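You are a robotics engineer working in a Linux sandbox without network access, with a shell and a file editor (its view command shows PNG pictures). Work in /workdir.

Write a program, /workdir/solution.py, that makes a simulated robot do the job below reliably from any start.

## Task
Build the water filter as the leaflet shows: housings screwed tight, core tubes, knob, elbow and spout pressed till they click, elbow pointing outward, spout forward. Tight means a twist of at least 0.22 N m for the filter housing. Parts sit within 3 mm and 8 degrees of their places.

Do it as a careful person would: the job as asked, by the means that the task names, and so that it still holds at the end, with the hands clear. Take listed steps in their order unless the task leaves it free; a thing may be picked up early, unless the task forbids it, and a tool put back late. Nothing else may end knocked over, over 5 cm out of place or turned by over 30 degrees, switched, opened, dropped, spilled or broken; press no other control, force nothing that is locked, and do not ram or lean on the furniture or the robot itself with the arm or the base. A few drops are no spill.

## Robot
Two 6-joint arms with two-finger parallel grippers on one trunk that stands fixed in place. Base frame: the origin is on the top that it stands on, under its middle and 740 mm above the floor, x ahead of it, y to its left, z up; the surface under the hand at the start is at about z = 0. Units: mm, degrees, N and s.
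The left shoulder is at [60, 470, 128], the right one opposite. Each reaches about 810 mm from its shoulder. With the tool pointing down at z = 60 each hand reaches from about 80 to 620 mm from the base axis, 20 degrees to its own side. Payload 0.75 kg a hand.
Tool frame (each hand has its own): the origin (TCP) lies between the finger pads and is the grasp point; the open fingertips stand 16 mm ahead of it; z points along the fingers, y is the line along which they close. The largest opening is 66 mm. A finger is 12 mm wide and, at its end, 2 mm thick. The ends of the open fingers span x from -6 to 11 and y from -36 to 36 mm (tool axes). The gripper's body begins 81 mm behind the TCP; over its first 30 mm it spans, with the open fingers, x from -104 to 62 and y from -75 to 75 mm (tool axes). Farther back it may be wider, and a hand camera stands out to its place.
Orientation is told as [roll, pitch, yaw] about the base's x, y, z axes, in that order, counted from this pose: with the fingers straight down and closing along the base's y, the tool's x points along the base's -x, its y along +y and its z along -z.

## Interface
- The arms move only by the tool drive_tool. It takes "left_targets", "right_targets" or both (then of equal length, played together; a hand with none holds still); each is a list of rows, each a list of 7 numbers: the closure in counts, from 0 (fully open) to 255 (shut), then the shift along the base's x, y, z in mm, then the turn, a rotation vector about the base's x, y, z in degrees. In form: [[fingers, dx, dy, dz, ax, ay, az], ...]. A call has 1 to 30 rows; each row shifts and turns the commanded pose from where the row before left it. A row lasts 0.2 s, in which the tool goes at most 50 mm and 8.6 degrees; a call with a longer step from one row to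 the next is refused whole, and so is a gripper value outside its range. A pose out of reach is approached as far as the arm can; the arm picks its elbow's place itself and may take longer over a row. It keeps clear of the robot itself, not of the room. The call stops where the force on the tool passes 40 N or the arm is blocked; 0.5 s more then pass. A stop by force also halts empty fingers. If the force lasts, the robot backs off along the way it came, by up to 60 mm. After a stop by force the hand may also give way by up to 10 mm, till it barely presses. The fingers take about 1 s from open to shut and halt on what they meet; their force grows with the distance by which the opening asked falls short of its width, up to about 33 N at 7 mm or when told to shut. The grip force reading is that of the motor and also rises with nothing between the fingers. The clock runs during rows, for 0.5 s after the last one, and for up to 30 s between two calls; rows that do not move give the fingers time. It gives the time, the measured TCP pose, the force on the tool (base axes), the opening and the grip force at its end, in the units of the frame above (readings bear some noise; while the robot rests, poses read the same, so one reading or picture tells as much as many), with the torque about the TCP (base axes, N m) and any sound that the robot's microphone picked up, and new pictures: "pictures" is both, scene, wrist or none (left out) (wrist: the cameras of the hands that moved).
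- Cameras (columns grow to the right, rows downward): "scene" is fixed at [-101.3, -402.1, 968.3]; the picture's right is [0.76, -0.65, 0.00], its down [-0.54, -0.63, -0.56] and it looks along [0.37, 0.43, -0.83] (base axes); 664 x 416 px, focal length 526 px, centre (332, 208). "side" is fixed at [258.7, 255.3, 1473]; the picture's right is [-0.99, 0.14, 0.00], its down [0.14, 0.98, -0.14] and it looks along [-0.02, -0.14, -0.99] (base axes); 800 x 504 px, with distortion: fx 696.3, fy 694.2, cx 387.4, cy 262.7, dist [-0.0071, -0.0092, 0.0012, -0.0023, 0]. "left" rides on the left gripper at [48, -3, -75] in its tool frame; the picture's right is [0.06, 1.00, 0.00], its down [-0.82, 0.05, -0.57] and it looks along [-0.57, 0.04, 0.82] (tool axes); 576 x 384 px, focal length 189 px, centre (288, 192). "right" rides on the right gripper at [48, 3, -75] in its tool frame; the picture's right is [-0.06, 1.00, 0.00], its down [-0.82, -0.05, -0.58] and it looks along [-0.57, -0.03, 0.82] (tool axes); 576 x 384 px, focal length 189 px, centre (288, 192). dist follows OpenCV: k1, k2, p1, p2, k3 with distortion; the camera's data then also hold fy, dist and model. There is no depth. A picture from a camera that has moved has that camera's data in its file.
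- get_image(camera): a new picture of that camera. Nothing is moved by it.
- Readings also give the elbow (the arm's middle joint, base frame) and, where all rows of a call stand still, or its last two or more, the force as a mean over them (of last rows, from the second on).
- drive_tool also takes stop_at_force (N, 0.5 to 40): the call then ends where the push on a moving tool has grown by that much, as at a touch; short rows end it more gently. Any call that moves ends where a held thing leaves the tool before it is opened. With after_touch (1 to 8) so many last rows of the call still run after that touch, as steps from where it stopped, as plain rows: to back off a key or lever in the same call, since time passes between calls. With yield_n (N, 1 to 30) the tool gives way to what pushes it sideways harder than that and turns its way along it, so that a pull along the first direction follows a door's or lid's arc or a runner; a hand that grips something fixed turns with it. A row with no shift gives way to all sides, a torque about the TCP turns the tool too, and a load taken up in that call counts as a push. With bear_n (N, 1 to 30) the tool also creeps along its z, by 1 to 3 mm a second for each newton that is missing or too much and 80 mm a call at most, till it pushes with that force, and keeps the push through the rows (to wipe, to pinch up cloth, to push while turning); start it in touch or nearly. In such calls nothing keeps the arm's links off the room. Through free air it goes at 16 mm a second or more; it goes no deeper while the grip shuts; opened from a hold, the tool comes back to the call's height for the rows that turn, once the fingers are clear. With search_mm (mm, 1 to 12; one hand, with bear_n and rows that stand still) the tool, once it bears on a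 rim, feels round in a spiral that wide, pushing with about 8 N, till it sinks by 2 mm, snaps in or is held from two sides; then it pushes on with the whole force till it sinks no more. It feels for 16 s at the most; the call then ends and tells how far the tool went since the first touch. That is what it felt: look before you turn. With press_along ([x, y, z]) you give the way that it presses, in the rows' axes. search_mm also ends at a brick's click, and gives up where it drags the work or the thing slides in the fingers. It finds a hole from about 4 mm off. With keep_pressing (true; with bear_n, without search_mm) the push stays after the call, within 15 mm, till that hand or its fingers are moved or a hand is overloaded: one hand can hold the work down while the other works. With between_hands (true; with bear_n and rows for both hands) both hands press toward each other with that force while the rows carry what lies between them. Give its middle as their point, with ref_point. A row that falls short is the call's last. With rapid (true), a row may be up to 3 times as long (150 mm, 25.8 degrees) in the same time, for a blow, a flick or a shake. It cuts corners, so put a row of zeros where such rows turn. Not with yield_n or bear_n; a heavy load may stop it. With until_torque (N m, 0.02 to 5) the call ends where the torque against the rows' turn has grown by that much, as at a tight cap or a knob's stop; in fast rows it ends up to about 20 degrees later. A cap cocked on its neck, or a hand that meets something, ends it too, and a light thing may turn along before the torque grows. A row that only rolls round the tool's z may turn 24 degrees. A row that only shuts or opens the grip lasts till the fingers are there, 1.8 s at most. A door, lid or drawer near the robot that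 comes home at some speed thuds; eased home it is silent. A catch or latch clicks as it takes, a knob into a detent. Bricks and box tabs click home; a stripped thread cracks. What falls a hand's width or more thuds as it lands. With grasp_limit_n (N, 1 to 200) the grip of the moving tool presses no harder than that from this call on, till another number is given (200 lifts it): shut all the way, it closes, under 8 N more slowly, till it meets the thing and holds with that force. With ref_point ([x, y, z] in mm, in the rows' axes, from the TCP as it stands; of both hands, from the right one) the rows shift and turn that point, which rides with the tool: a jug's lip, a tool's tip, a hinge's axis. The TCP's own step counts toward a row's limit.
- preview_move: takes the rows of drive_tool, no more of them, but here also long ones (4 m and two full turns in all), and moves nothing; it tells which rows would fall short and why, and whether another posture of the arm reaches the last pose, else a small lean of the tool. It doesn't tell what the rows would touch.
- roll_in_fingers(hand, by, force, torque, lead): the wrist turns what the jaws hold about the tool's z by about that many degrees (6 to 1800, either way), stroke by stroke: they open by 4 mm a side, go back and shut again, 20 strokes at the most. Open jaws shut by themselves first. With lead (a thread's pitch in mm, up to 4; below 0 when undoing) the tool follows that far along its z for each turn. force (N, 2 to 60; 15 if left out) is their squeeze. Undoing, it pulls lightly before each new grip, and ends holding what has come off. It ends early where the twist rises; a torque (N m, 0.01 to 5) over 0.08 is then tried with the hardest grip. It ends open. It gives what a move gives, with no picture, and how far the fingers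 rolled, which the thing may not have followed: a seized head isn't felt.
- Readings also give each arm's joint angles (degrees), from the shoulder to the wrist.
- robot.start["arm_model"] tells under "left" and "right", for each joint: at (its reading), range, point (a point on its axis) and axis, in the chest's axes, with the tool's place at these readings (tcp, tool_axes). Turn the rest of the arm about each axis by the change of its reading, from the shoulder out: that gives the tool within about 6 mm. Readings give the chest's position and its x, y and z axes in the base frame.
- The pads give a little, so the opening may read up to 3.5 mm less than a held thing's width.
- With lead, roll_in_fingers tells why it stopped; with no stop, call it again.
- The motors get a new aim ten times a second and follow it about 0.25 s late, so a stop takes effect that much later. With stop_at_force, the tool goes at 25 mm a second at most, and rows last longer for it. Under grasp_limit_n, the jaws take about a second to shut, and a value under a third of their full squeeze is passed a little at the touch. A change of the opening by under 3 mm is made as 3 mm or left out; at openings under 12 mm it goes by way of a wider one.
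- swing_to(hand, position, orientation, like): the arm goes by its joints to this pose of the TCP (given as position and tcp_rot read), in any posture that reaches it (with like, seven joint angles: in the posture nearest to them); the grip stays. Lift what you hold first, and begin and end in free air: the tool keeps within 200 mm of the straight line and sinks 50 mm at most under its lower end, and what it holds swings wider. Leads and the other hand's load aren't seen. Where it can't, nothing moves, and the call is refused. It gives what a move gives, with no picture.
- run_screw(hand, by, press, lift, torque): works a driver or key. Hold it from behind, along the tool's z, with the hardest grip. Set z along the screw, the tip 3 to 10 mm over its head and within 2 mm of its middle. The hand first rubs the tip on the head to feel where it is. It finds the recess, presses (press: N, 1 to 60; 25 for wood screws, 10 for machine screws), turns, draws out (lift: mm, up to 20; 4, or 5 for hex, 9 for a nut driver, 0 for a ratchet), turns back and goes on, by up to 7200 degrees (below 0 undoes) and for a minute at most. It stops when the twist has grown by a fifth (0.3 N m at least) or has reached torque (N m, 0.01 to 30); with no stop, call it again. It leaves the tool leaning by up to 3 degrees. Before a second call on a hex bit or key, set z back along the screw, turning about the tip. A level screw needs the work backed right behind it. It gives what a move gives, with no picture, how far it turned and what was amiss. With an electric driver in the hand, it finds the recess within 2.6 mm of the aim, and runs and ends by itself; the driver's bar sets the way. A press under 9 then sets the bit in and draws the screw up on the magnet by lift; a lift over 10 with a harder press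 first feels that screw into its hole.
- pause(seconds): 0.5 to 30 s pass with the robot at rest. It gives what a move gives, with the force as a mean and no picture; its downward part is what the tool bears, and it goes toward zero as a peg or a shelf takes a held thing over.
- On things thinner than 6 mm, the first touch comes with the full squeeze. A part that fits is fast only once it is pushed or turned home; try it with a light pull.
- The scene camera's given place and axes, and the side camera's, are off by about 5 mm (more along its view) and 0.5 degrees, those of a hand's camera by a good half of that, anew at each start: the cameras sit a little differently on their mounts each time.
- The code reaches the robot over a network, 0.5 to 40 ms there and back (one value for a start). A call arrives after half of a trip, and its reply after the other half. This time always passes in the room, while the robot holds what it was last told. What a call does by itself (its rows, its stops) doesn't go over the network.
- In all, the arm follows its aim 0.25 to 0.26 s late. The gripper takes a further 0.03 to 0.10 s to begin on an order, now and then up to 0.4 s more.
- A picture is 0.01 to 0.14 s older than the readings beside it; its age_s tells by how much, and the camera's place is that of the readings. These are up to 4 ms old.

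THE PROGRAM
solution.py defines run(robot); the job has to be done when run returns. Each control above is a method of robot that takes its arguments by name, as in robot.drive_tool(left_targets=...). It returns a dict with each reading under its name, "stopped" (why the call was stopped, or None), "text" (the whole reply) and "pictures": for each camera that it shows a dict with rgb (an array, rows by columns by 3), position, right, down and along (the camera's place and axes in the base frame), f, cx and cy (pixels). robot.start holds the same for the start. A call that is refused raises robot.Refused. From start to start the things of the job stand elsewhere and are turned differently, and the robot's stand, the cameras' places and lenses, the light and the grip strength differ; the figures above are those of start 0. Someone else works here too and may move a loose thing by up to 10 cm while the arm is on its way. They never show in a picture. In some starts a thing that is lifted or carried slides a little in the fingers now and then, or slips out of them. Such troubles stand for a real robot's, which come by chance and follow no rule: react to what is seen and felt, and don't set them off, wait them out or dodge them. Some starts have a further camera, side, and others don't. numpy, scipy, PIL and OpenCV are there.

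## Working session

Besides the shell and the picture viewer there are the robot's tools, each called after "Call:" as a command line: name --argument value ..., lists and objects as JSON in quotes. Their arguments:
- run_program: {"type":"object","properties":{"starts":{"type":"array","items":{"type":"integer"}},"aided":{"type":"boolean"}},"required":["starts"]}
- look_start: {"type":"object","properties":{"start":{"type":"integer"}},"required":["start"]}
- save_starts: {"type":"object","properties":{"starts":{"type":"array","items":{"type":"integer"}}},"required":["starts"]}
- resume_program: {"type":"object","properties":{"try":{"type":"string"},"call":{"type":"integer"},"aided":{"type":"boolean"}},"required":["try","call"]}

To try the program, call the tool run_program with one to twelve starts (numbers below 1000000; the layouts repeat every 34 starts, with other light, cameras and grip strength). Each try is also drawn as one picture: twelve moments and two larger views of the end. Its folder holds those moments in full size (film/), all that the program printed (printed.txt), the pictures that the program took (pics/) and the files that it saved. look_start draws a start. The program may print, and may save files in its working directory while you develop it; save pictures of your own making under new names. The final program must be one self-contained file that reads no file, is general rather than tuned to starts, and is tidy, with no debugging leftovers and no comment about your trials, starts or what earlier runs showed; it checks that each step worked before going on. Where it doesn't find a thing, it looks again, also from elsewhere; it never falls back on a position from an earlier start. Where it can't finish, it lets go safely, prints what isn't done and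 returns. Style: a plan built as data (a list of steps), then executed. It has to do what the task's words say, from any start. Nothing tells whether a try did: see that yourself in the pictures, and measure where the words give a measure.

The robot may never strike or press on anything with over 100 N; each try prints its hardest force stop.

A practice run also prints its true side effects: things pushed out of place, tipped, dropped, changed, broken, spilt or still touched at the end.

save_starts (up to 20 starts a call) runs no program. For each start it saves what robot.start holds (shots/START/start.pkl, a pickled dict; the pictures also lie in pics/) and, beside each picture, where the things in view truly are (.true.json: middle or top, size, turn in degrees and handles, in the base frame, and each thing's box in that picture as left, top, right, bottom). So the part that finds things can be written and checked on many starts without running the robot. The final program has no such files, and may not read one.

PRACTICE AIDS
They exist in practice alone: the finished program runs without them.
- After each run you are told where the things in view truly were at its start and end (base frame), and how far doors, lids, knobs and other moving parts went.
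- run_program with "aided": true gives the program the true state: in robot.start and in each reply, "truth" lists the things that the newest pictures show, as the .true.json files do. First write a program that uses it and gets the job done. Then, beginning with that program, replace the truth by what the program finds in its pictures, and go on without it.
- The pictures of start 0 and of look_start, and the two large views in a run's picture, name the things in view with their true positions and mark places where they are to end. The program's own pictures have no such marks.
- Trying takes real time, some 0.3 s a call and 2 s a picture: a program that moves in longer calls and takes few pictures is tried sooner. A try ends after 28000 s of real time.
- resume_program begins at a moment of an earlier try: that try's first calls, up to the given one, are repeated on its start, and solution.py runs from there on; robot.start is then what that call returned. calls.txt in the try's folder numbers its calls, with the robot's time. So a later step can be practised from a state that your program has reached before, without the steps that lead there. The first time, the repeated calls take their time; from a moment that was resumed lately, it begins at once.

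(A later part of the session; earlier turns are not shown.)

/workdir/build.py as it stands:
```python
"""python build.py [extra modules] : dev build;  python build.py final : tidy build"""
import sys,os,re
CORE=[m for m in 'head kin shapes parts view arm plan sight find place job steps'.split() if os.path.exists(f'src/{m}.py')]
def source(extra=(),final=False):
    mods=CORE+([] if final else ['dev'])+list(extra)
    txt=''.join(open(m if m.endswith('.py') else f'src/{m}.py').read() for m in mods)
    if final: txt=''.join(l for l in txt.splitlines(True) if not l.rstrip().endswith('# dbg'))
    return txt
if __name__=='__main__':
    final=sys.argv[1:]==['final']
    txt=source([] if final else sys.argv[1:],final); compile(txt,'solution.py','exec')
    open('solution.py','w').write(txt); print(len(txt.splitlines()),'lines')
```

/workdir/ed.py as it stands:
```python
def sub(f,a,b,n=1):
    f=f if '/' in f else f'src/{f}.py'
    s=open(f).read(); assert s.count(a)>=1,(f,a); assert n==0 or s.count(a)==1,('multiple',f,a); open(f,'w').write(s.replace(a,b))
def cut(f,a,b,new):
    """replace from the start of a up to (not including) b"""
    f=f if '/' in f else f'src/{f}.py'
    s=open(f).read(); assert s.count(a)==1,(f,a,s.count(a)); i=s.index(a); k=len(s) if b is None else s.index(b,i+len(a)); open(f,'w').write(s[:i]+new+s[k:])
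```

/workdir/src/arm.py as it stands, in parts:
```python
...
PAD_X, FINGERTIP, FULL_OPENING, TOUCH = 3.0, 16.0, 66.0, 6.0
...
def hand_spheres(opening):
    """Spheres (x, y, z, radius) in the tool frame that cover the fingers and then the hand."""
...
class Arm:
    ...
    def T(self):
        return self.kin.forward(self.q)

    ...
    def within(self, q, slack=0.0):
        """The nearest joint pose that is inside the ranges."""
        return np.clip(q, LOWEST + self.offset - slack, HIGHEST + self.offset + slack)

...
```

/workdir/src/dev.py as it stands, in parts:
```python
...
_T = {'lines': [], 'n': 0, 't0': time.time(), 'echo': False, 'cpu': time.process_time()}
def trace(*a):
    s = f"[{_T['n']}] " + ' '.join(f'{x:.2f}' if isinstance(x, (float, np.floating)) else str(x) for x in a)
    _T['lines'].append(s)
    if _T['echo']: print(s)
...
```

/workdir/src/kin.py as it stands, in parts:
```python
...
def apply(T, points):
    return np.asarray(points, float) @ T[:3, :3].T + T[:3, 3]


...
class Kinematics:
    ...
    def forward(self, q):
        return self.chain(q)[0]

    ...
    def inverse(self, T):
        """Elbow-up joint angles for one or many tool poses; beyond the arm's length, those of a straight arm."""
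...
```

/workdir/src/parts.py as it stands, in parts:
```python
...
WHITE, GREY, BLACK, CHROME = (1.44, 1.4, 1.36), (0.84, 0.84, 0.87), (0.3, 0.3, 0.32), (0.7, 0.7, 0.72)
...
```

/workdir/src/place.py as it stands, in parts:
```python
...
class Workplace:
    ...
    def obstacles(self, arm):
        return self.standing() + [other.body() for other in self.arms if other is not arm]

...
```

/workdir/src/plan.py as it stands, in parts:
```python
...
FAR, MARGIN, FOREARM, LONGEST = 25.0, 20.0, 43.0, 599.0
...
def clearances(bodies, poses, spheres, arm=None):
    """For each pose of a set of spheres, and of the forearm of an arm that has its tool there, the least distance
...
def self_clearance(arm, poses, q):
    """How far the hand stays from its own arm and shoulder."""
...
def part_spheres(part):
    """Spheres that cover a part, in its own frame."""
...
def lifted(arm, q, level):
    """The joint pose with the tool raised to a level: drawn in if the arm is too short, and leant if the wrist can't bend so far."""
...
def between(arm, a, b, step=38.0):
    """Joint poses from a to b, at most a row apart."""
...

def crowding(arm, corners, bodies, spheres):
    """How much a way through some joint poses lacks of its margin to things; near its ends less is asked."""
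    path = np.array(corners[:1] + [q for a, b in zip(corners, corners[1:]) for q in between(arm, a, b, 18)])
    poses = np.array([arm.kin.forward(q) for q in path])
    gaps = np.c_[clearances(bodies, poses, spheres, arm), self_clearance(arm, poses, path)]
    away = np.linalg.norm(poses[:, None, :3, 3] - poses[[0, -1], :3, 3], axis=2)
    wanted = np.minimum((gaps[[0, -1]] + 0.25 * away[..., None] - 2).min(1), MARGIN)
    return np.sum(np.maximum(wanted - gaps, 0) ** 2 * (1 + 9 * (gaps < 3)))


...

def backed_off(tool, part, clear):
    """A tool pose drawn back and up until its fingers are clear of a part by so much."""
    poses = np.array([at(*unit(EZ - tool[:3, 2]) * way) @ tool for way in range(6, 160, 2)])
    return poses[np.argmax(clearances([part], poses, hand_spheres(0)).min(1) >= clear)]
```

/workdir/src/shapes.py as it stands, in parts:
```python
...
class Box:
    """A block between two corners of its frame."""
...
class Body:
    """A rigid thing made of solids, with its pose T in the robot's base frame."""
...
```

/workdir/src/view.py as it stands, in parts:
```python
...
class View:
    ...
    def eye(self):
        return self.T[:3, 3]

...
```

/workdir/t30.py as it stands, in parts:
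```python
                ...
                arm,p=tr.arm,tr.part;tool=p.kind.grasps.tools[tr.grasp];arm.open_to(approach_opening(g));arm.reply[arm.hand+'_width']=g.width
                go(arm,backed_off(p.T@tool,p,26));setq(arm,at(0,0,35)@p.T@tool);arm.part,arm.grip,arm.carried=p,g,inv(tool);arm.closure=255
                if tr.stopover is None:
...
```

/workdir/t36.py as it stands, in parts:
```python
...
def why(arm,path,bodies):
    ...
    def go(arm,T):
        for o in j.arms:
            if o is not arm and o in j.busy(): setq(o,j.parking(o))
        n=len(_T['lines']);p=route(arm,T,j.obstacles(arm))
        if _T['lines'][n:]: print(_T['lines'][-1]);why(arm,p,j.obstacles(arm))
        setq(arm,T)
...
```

```bash
cd /workdir && cat > t37.py <<'E'
src=open('t36.py').read()
src=src.replace("if _T['lines'][n:]: print(_T['lines'][-1]);why(arm,p,j.obstacles(arm))","""if _T['lines'][n:] and arm.part and tr.stopover is None:
            start,end=arm.q,arm.kin.inverse(T);held=part_spheres(arm.part);sp=np.vstack([hand_spheres(arm.width),np.c_[apply(arm.carried, held[:, :3]), held[:, 3]]])
            B=j.obstacles(arm)+[Body("loose things", [Box((-900, -900, 0), (900, 900, 60), GREY)], np.eye(4))]
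            print(_T['lines'][-1],[round(crowding(arm,[start,lifted(arm,start,l),lifted(arm,end,l),end],B,sp)) for l in range(100,420,20)])
            c=[start,lifted(arm,start,260),lifted(arm,end,260),end];why(arm,[q for a,b in zip(c,c[1:]) for q in between(arm,a,b,25)],B)""")
src=src.replace("g[1]<10","g[1]<20")
exec(src)
E
python t37.py 27 23 2>&1 | cut -c1-190 | head -120
```

```text
27 [0] choose spout left 15.52 40 60 18 [670.51 323.64  20.32] [  0.   0.   1. 225.  60.   0.]
27 [0] choose spout right 2.18 11 30 19 [225.  60.   0.] None
[0] route 55 54 5 [190285, 152168, 122035, 64412, 36548, 806, 793, 984, 3895, 7507, 12184, 13632, 14797, 19818, 26833, 25163]
   0 [224.  58.  56.] [ 76.  27.  90. -14.  34.  25.] 100 ['loose things-hand -22', 'loose things-part -31', 'loose things-fore -17']
   1 [227.  63.  78.] [ 76.  26.  87. -13.  38.  24.] 100 ['loose things-hand -0', 'loose things-part -10', 'loose things-fore 4']
   2 [229.  67. 100.] [ 76.  26.  84. -13.  42.  23.] 99 ['loose things-part 12']
   3 [230.  70. 122.] [ 76.  25.  81. -12.  46.  22.] 99 []
   4 [231.  71. 145.] [ 76.  24.  78. -11.  50.  21.] 98 []
   5 [230.  71. 168.] [ 76.  23.  74. -11.  54.  20.] 95 []
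   6 [230.  70. 191.] [ 76.  22.  71. -10.  58.  19.] 92 []
   7 [228.  67. 214.] [76. 22. 68. -9. 62. 18.] 90 []
   8 [226.  63. 237.] [76. 21. 65. -9. 66. 17.] 87 []
   9 [224.  58. 260.] [76. 20. 62. -8. 69. 16.] 84 []
   10 [242.  44. 257.] [72. 19. 62. -5. 71.  9.] 82 []
   11 [259.  30. 254.] [69. 19. 63. -2. 72.  2.] 81 []
   12 [275.  15. 252.] [66. 18. 64.  1. 73. -5.] 79 []
   13 [290.   0. 250.] [ 63.  18.  65.   4.  74. -12.] 79 []
   14 [304. -15. 249.] [ 59.  17.  66.   7.  75. -19.] 78 []
   15 [317. -30. 249.] [ 56.  16.  67.  10.  76. -26.] 77 []
   16 [329. -46. 249.] [ 53.  16.  68.  13.  78. -33.] 75 []
   17 [339. -61. 250.] [ 49.  15.  69.  16.  79. -40.] 72 []
   18 [349. -76. 252.] [ 46.  14.  70.  19.  80. -47.] 70 []
   19 [359. -92. 254.] [ 43.  14.  71.  22.  81. -54.] 67 []
   20 [ 367. -107.  257.] [ 40.  13.  72.  25.  82. -61.] 65 []
   21 [ 375. -122.  260.] [ 36.  13.  73.  28.  83. -68.] 63 []
   22 [ 378. -118.  236.] [ 36.  13.  76.  29.  80. -71.] 66 []
   23 [ 380. -115.  212.] [ 36.  14.  80.  29.  76. -73.] 70 []
   24 [ 381. -114.  188.] [ 36.  15.  83.  30.  72. -75.] 74 ['housing-part 15']
   25 [ 381. -114.  164.] [ 36.  16.  87.  31.  68. -77.] 77 ['housing-hand 15', 'housing-part 2']
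   26 [ 380. -115.  139.] [ 36.  17.  90.  32.  64. -80.] 79 ['housing-hand 18', 'housing-part 5', 'green cartridge-part 14', 'disc-part 11']
   27 [ 378. -118.  115.] [ 36.  18.  94.  33.  61. -82.] 80 ['housing-hand 20', 'housing-part 9', 'green cartridge-part 16', 'disc-part 14']
   28 [ 375. -122.   91.] [ 36.  19.  97.  33.  57. -84.] 81 ['base-hand 16', 'base-part 6', 'housing-part 13', 'valve-part 19', 'loose things-hand 13', 'loose things-part 4', 'loose things-
23 [0] choose spout left 13.91 40 60 18 [360.47 421.32  21.88] [  0.   0.   1. 330. -90.   0.]
23 [0] choose spout left 2.11 11 30 20 [330. -90.   0.] None
[0] route 715 79 4 [155246, 114581, 58862, 15527, 673, 844, 1144, 7387, 12042, 14530, 17252, 21505, 26077, 28584, 33571, 36896]
   0 [330. -88.  56.] [-59.  41.  65. -20.  49.  40.] 96 ['loose things-hand -22', 'loose things-part -31', 'loose things-fore -17']
   1 [331. -92.  79.] [-59.  41.  61. -19.  53.  39.] 94 ['loose things-hand 1', 'loose things-part -9', 'loose things-fore 5']
   2 [332. -96. 102.] [-59.  41.  57. -19.  57.  38.] 91 ['loose things-part 14']
   3 [332. -97. 125.] [-59.  41.  53. -18.  61.  36.] 88 []
   4 [331. -97. 148.] [-59.  41.  49. -17.  65.  35.] 85 []
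   5 [330. -96. 171.] [-59.  40.  45. -17.  69.  34.] 82 []
   6 [329. -92. 194.] [-59.  40.  41. -16.  73.  32.] 79 []
   7 [327. -88. 217.] [-59.  40.  37. -16.  77.  31.] 75 []
   8 [325. -82. 239.] [-59.  40.  33. -15.  81.  30.] 72 []
   9 [322. -74. 260.] [-59.  40.  29. -15.  86.  28.] 68 []
   10 [306. -68. 269.] [-61.  35.  34. -13.  84.  25.] 70 []
   11 [290. -60. 278.] [-63.  31.  40. -11.  83.  21.] 71 []
   12 [273. -51. 285.] [-64.  27.  46.  -9.  81.  17.] 72 []
   13 [257. -39. 291.] [-66.  22.  51.  -7.  80.  14.] 73 []
   14 [242. -26. 295.] [-68.  18.  57.  -6.  78.  10.] 74 []
   15 [227. -12. 299.] [-70.  14.  63.  -4.  77.   6.] 75 []
   16 [212.   4. 300.] [-71.   9.  68.  -2.  76.   3.] 77 []
   17 [199.  21. 301.] [-73.   5.  74.   0.  74.  -1.] 78 []
   18 [186.  39. 300.] [-75.   1.  80.   2.  73.  -5.] 80 []
   19 [174.  57. 297.] [-76.  -4.  85.   4.  71.  -8.] 81 []
   20 [163.  77. 293.] [-78.  -8.  91.   6.  70. -12.] 83 []
   21 [153.  97. 287.] [-80. -12.  97.   7.  69. -16.] 85 []
   22 [144. 117. 279.] [-81. -17. 102.   9.  67. -19.] 85 []
   23 [137. 137. 271.] [-83. -21. 108.  11.  66. -23.] 86 []
   24 [130. 158. 260.] [-85. -25. 114.  13.  64. -27.] 87 []
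   25 [133. 152. 239.] [-85. -24. 117.  14.  60. -29.] 90 []
   26 [135. 148. 217.] [-85. -23. 120.  16.  56. -31.] 93 []
   27 [137. 146. 195.] [-85. -21. 123.  17.  51. -32.] 96 []
   28 [137. 145. 174.] [-85. -20. 127.  18.  47. -34.] 97 ['housing-hand 12', 'housing-part 1']
   29 [137. 146. 153.] [-85. -19. 130.  20.  43. -36.] 98 ['housing-hand 2', 'housing-part -0', 'green cartridge-part 17', 'disc-part 12']
   30 [136. 148. 132.] [-85. -18. 133.  21.  39. -38.] 98 ['housing-hand 7', 'housing-part 4', 'green cartridge-hand 16', 'green cartridge-part 11', 'disc-hand 12', 'disc-part 9']
   31 [133. 152. 111.] [-85. -17. 136.  22.  34. -40.] 98 ['housing-hand 12', 'housing-part 8', 'green cartridge-hand 20', 'green cartridge-part 15', 'disc-hand 18', 'disc-part 14']
   32 [130. 158.  91.] [-85. -15. 140.  24.  30. -42.] 98 ['base-hand 16', 'base-part 6', 'housing-hand 18', 'housing-part 13', 'valve-part 19', 'loose things-hand 13', 'loose things-part 4'
```

```bash
cd /workdir && cp -r src old/src_017pre && cat > e2.py <<'E'
from ed import *
cut('plan','def crowding(','def backed_off(','''def arch(arm, start, end, level, detour, steps):
    """Joint poses straight up from start to a level, across by way of a detour's poses, and straight down to end."""
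    def climb(q, step):
        low = arm.kin.forward(q)[2, 3]
        return [q] + [lifted(arm, q, z) for z in np.linspace(low, level, int(np.ceil(max(level - low, 0) / step)) + 1)[1:]]

    up, down = climb(start, steps[0]), climb(end, steps[2])[::-1]
    corners = [up[-1], *detour, down[0]]
    return np.array(up + [q for a, b in zip(corners, corners[1:]) for q in between(arm, a, b, steps[1])] + down[1:])


def crowding(arm, path, bodies, spheres):
    """How much a way through joint poses lacks of its margin to things; near its ends less is asked."""
    poses = np.array([arm.kin.forward(q) for q in path])
    gaps = np.c_[clearances(bodies, poses, spheres, arm), self_clearance(arm, poses, path)]
    away = np.linalg.norm(poses[:, None, :3, 3] - poses[[0, -1], :3, 3], axis=2)
    wanted = np.minimum((gaps[[0, -1]] + 0.25 * np.maximum(away[..., None] - 20, 0) - 2).min(1), MARGIN)
    return np.sum(np.maximum(wanted - gaps, 0) ** 2 * (1 + 9 * (gaps < 3)))


def route(arm, goal, bodies):
    """A way to a tool pose: up as far as is needed, across (by a detour, if need be), and down."""
    start, end = arm.q, arm.kin.inverse(goal)
    spheres = hand_spheres(max(arm.width, FULL_OPENING * (1 - arm.closure / 255)))
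    if arm.part:
        held = part_spheres(arm.part)
        spheres = np.vstack([spheres, np.c_[apply(arm.carried, held[:, :3]), held[:, 3]]])
    if np.linalg.norm(goal[:2, 3] - arm.T[:2, 3]) > 120:
        bodies = bodies + [Body("loose things", [Box((-900, -900, 0), (900, 900, 60), GREY)], np.eye(4))]
    levels, chance, options = np.arange(min(arm.T[2, 3], goal[2, 3], 400), 420, 20), np.random.default_rng(0), []
    for attempt, level in enumerate([*levels, *chance.choice(levels, 60)]):
        detour, price = [], 0.05 * level
        if attempt >= len(levels):
            halfway = (lifted(arm, start, level) + lifted(arm, end, level)) / 2
            detour = [arm.within(halfway + chance.normal((0, -10, 0, 0, 0, 0), (15, 12, 20, 25, 20, 30)))]
            price = 60 + 0.3 * arm.kin.forward(detour[0])[2, 3]
        options.append((crowding(arm, arch(arm, start, end, level, detour, (18, 18, 18)), bodies, spheres), price, level, detour))
        if min(option[0] for option in options) <= (300 if attempt + 1 >= len(levels) else 0):
            break
    lack, _, level, detour = min(options, key=lambda option: option[0] + option[1])
    if lack > 30 or detour: trace("route", round(lack), len(options), round(level), len(detour))  # dbg
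    return list(arch(arm, start, end, level, detour, (30, 38, 25))[1:])


''')
E
python e2.py && sed -i 's/backed_off(p.T@tool,p,26)/backed_off(p.T@tool,p,24)/' t30.py && (python t30.py 27 9 23 0 30 > v/t30a.txt 2>&1 & python t30.py 6 10 13 18 2 > v/t30b.txt 2>&1; wait; cat v/t30a.txt v/t30b.txt)
```

```text
27 25 rows 1129 38 rin:l2/0 rin:l2/0 rin:l4/0>r1/0 tub:l0/0 tub:l0/10 tub:l1/20 whi:r4/40 bla:l1/20 gre:r0/-10 dis:l0/0 dis:l0/10 dis:l2/-30 hou:r2/0>l0/10 hou:r8/45>l1/20 hou:r10/45>r1/10 str:l1/10 val:r1/10 kno:r3/-40 elb:l2/10 spo:l16/60<250 32 234 1 r38>>r2/30<199 19 216 0 r19> 
9 28 rows 995 39 rin:l2/0 rin:l2/0 rin:l3/0 tub:l0/0 tub:l0/0 tub:l0/10 whi:l3/30 bla:l0/0 gre:r0/0 dis:l0/0 dis:l0/0 dis:l0/10 hou:r9/-60>l0/0 hou:r11/90~l8/-45<157 18 208 0 r24>>l0/0 hou:r18/-90~r8/-60>r0/10 str:l1/10 val:r2/20 kno:r3/-40 elb:l0/10<34 19 135 0 r18> spo:l16/60>r3/30 
23 24 rows 931 27 rin:l2/0 rin:l2/0 rin:l4/0 tub:l0/0 tub:l0/0 tub:l0/0 whi:r0/0 bla:r0/10 gre:r1/20 dis:r0/0 dis:l0/0 dis:r1/20 hou:r7/-60>r0/0 hou:r8/-60>r0/10 hou:r8/-60>l0/10 str:r1/10 val:r5/-30>l1/10 kno:r0/10 elb:l2/0>r0/10<195 19 214 0 r22> spo:l14/60>l2/30<199 19 216 0 r21> 
0 27 rows 1080 34 rin:l2/0 rin:l2/0 rin:l5/0>r1/0 tub:l0/0 tub:l0/0 tub:l1/20 whi:r2/30 bla:r0/10 gre:r0/0 dis:l0/0 dis:r0/10 dis:r1/20 hou:r8/45>l0/0 hou:r8/-60>r1/20 hou:r10/-90~r7/-60>r0/0 str:r3/0>l1/10 val:r1/10 kno:r3/-30 elb:l0/10 spo:l15/60>r2/30<202 19 216 0 r24> 
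30 17 rows 1084 38 rin:l2/0 rin:l2/0 rin:l3/0 tub:l0/10 tub:l0/0 tub:l0/0 whi:r0/0 bla:r0/10 gre:l0/10 dis:r0/0 dis:l0/0 dis:l0/0 hou:r0/0 hou:r8/-60>r1/20 hou:r10/-60>l0/0 str:l3/0>r1/10 val:r3/0>l1/10 kno:r0/10 elb:l4/0>r0/10<195 19 214 0 r20> spo:l16/60>l2/30<202 19 216 0 r21> 
6 28 rows 881 34 rin:l2/0 rin:l2/0 rin:l2/0 tub:l0/0 tub:l0/0 tub:l0/10 whi:r0/0 bla:r0/0 gre:r0/10 dis:l0/0 dis:l0/10 dis:l1/10 hou:r8/-60>r0/0 hou:r8/-60>r0/0 hou:r12/90~r8/-60>r0/10 str:l1/10 val:r2/10 kno:r0/10 elb:l0/10<217 19 215 0 r34> spo:l19/90~l14/60>l3/30 
10 25 rows 930 51 rin:l2/0 rin:l2/0 rin:l2/0 tub:l0/0 tub:l0/0 tub:l0/0 whi:l2/30 bla:l0/0 gre:l0/0 dis:l0/0 dis:l0/10 dis:r0/10 hou:r8/45>l0/0 hou:r10/-60>l0/0 hou:r11/90~r8/45<51 18 224 0 r21>>l0/10 str:l1/10 val:l3/10<123 19 120 0 r17> kno:r2/0>l0/10 elb:l1/10<193 19 215 0 r26> spo:l7/-10<195 15 167 0 r25> 
13 20 rows 955 36 rin:l2/0 rin:l2/0 rin:l4/0 tub:l0/0 tub:l0/0 tub:l1/20 whi:r1/20 bla:r0/0 gre:r0/0 dis:l0/0 dis:l0/0 dis:r0/-10 hou:r2/30 hou:r11/-60>r0/10 hou:r11/-90~r7/-60>r0/0 str:r3/10>l1/10 val:l3/10>r1/10 kno:l0/10 elb:l0/10<158 19 135 0 r17> spo:l17/60>r3/30 
18 20 rows 931 32 rin:l2/0 rin:l2/0 rin:l2/0 tub:l0/0 tub:l0/0 tub:l0/10 whi:l0/0 bla:r2/-30 gre:r0/10 dis:l0/0 dis:l0/0 dis:r1/20 hou:r7/45>l0/0 hou:r8/-60<64 18 208 0 r31>>l0/10 hou:r9/-60<1 60 68 1 r27>>r1/20 str:l1/10 val:r1/10 kno:r2/0>l0/10 elb:l1/10<196 19 214 0 r28> spo:X 
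2 20 rows 1052 33 rin:l2/0 rin:l2/0 rin:l4/0>r1/0 tub:l0/0 tub:l0/0 tub:l1/20 whi:l2/30 bla:r0/10 gre:r0/0 dis:l0/0 dis:l1/-10 dis:l2/20<289 19 239 0 r21> hou:r8/45>l0/10 hou:r8/-60<41 39 148 1 r33>>r1/20 hou:r9/-60>r0/0 str:r3/0>l1/10 val:r1/10 kno:l1/20 elb:l1/10 spo:l15/60>r2/30<202 19 216 0 r22> 
```

```bash
cd /workdir && python build.py && cp -r src old/src_017
```

```text
2377 lines
```

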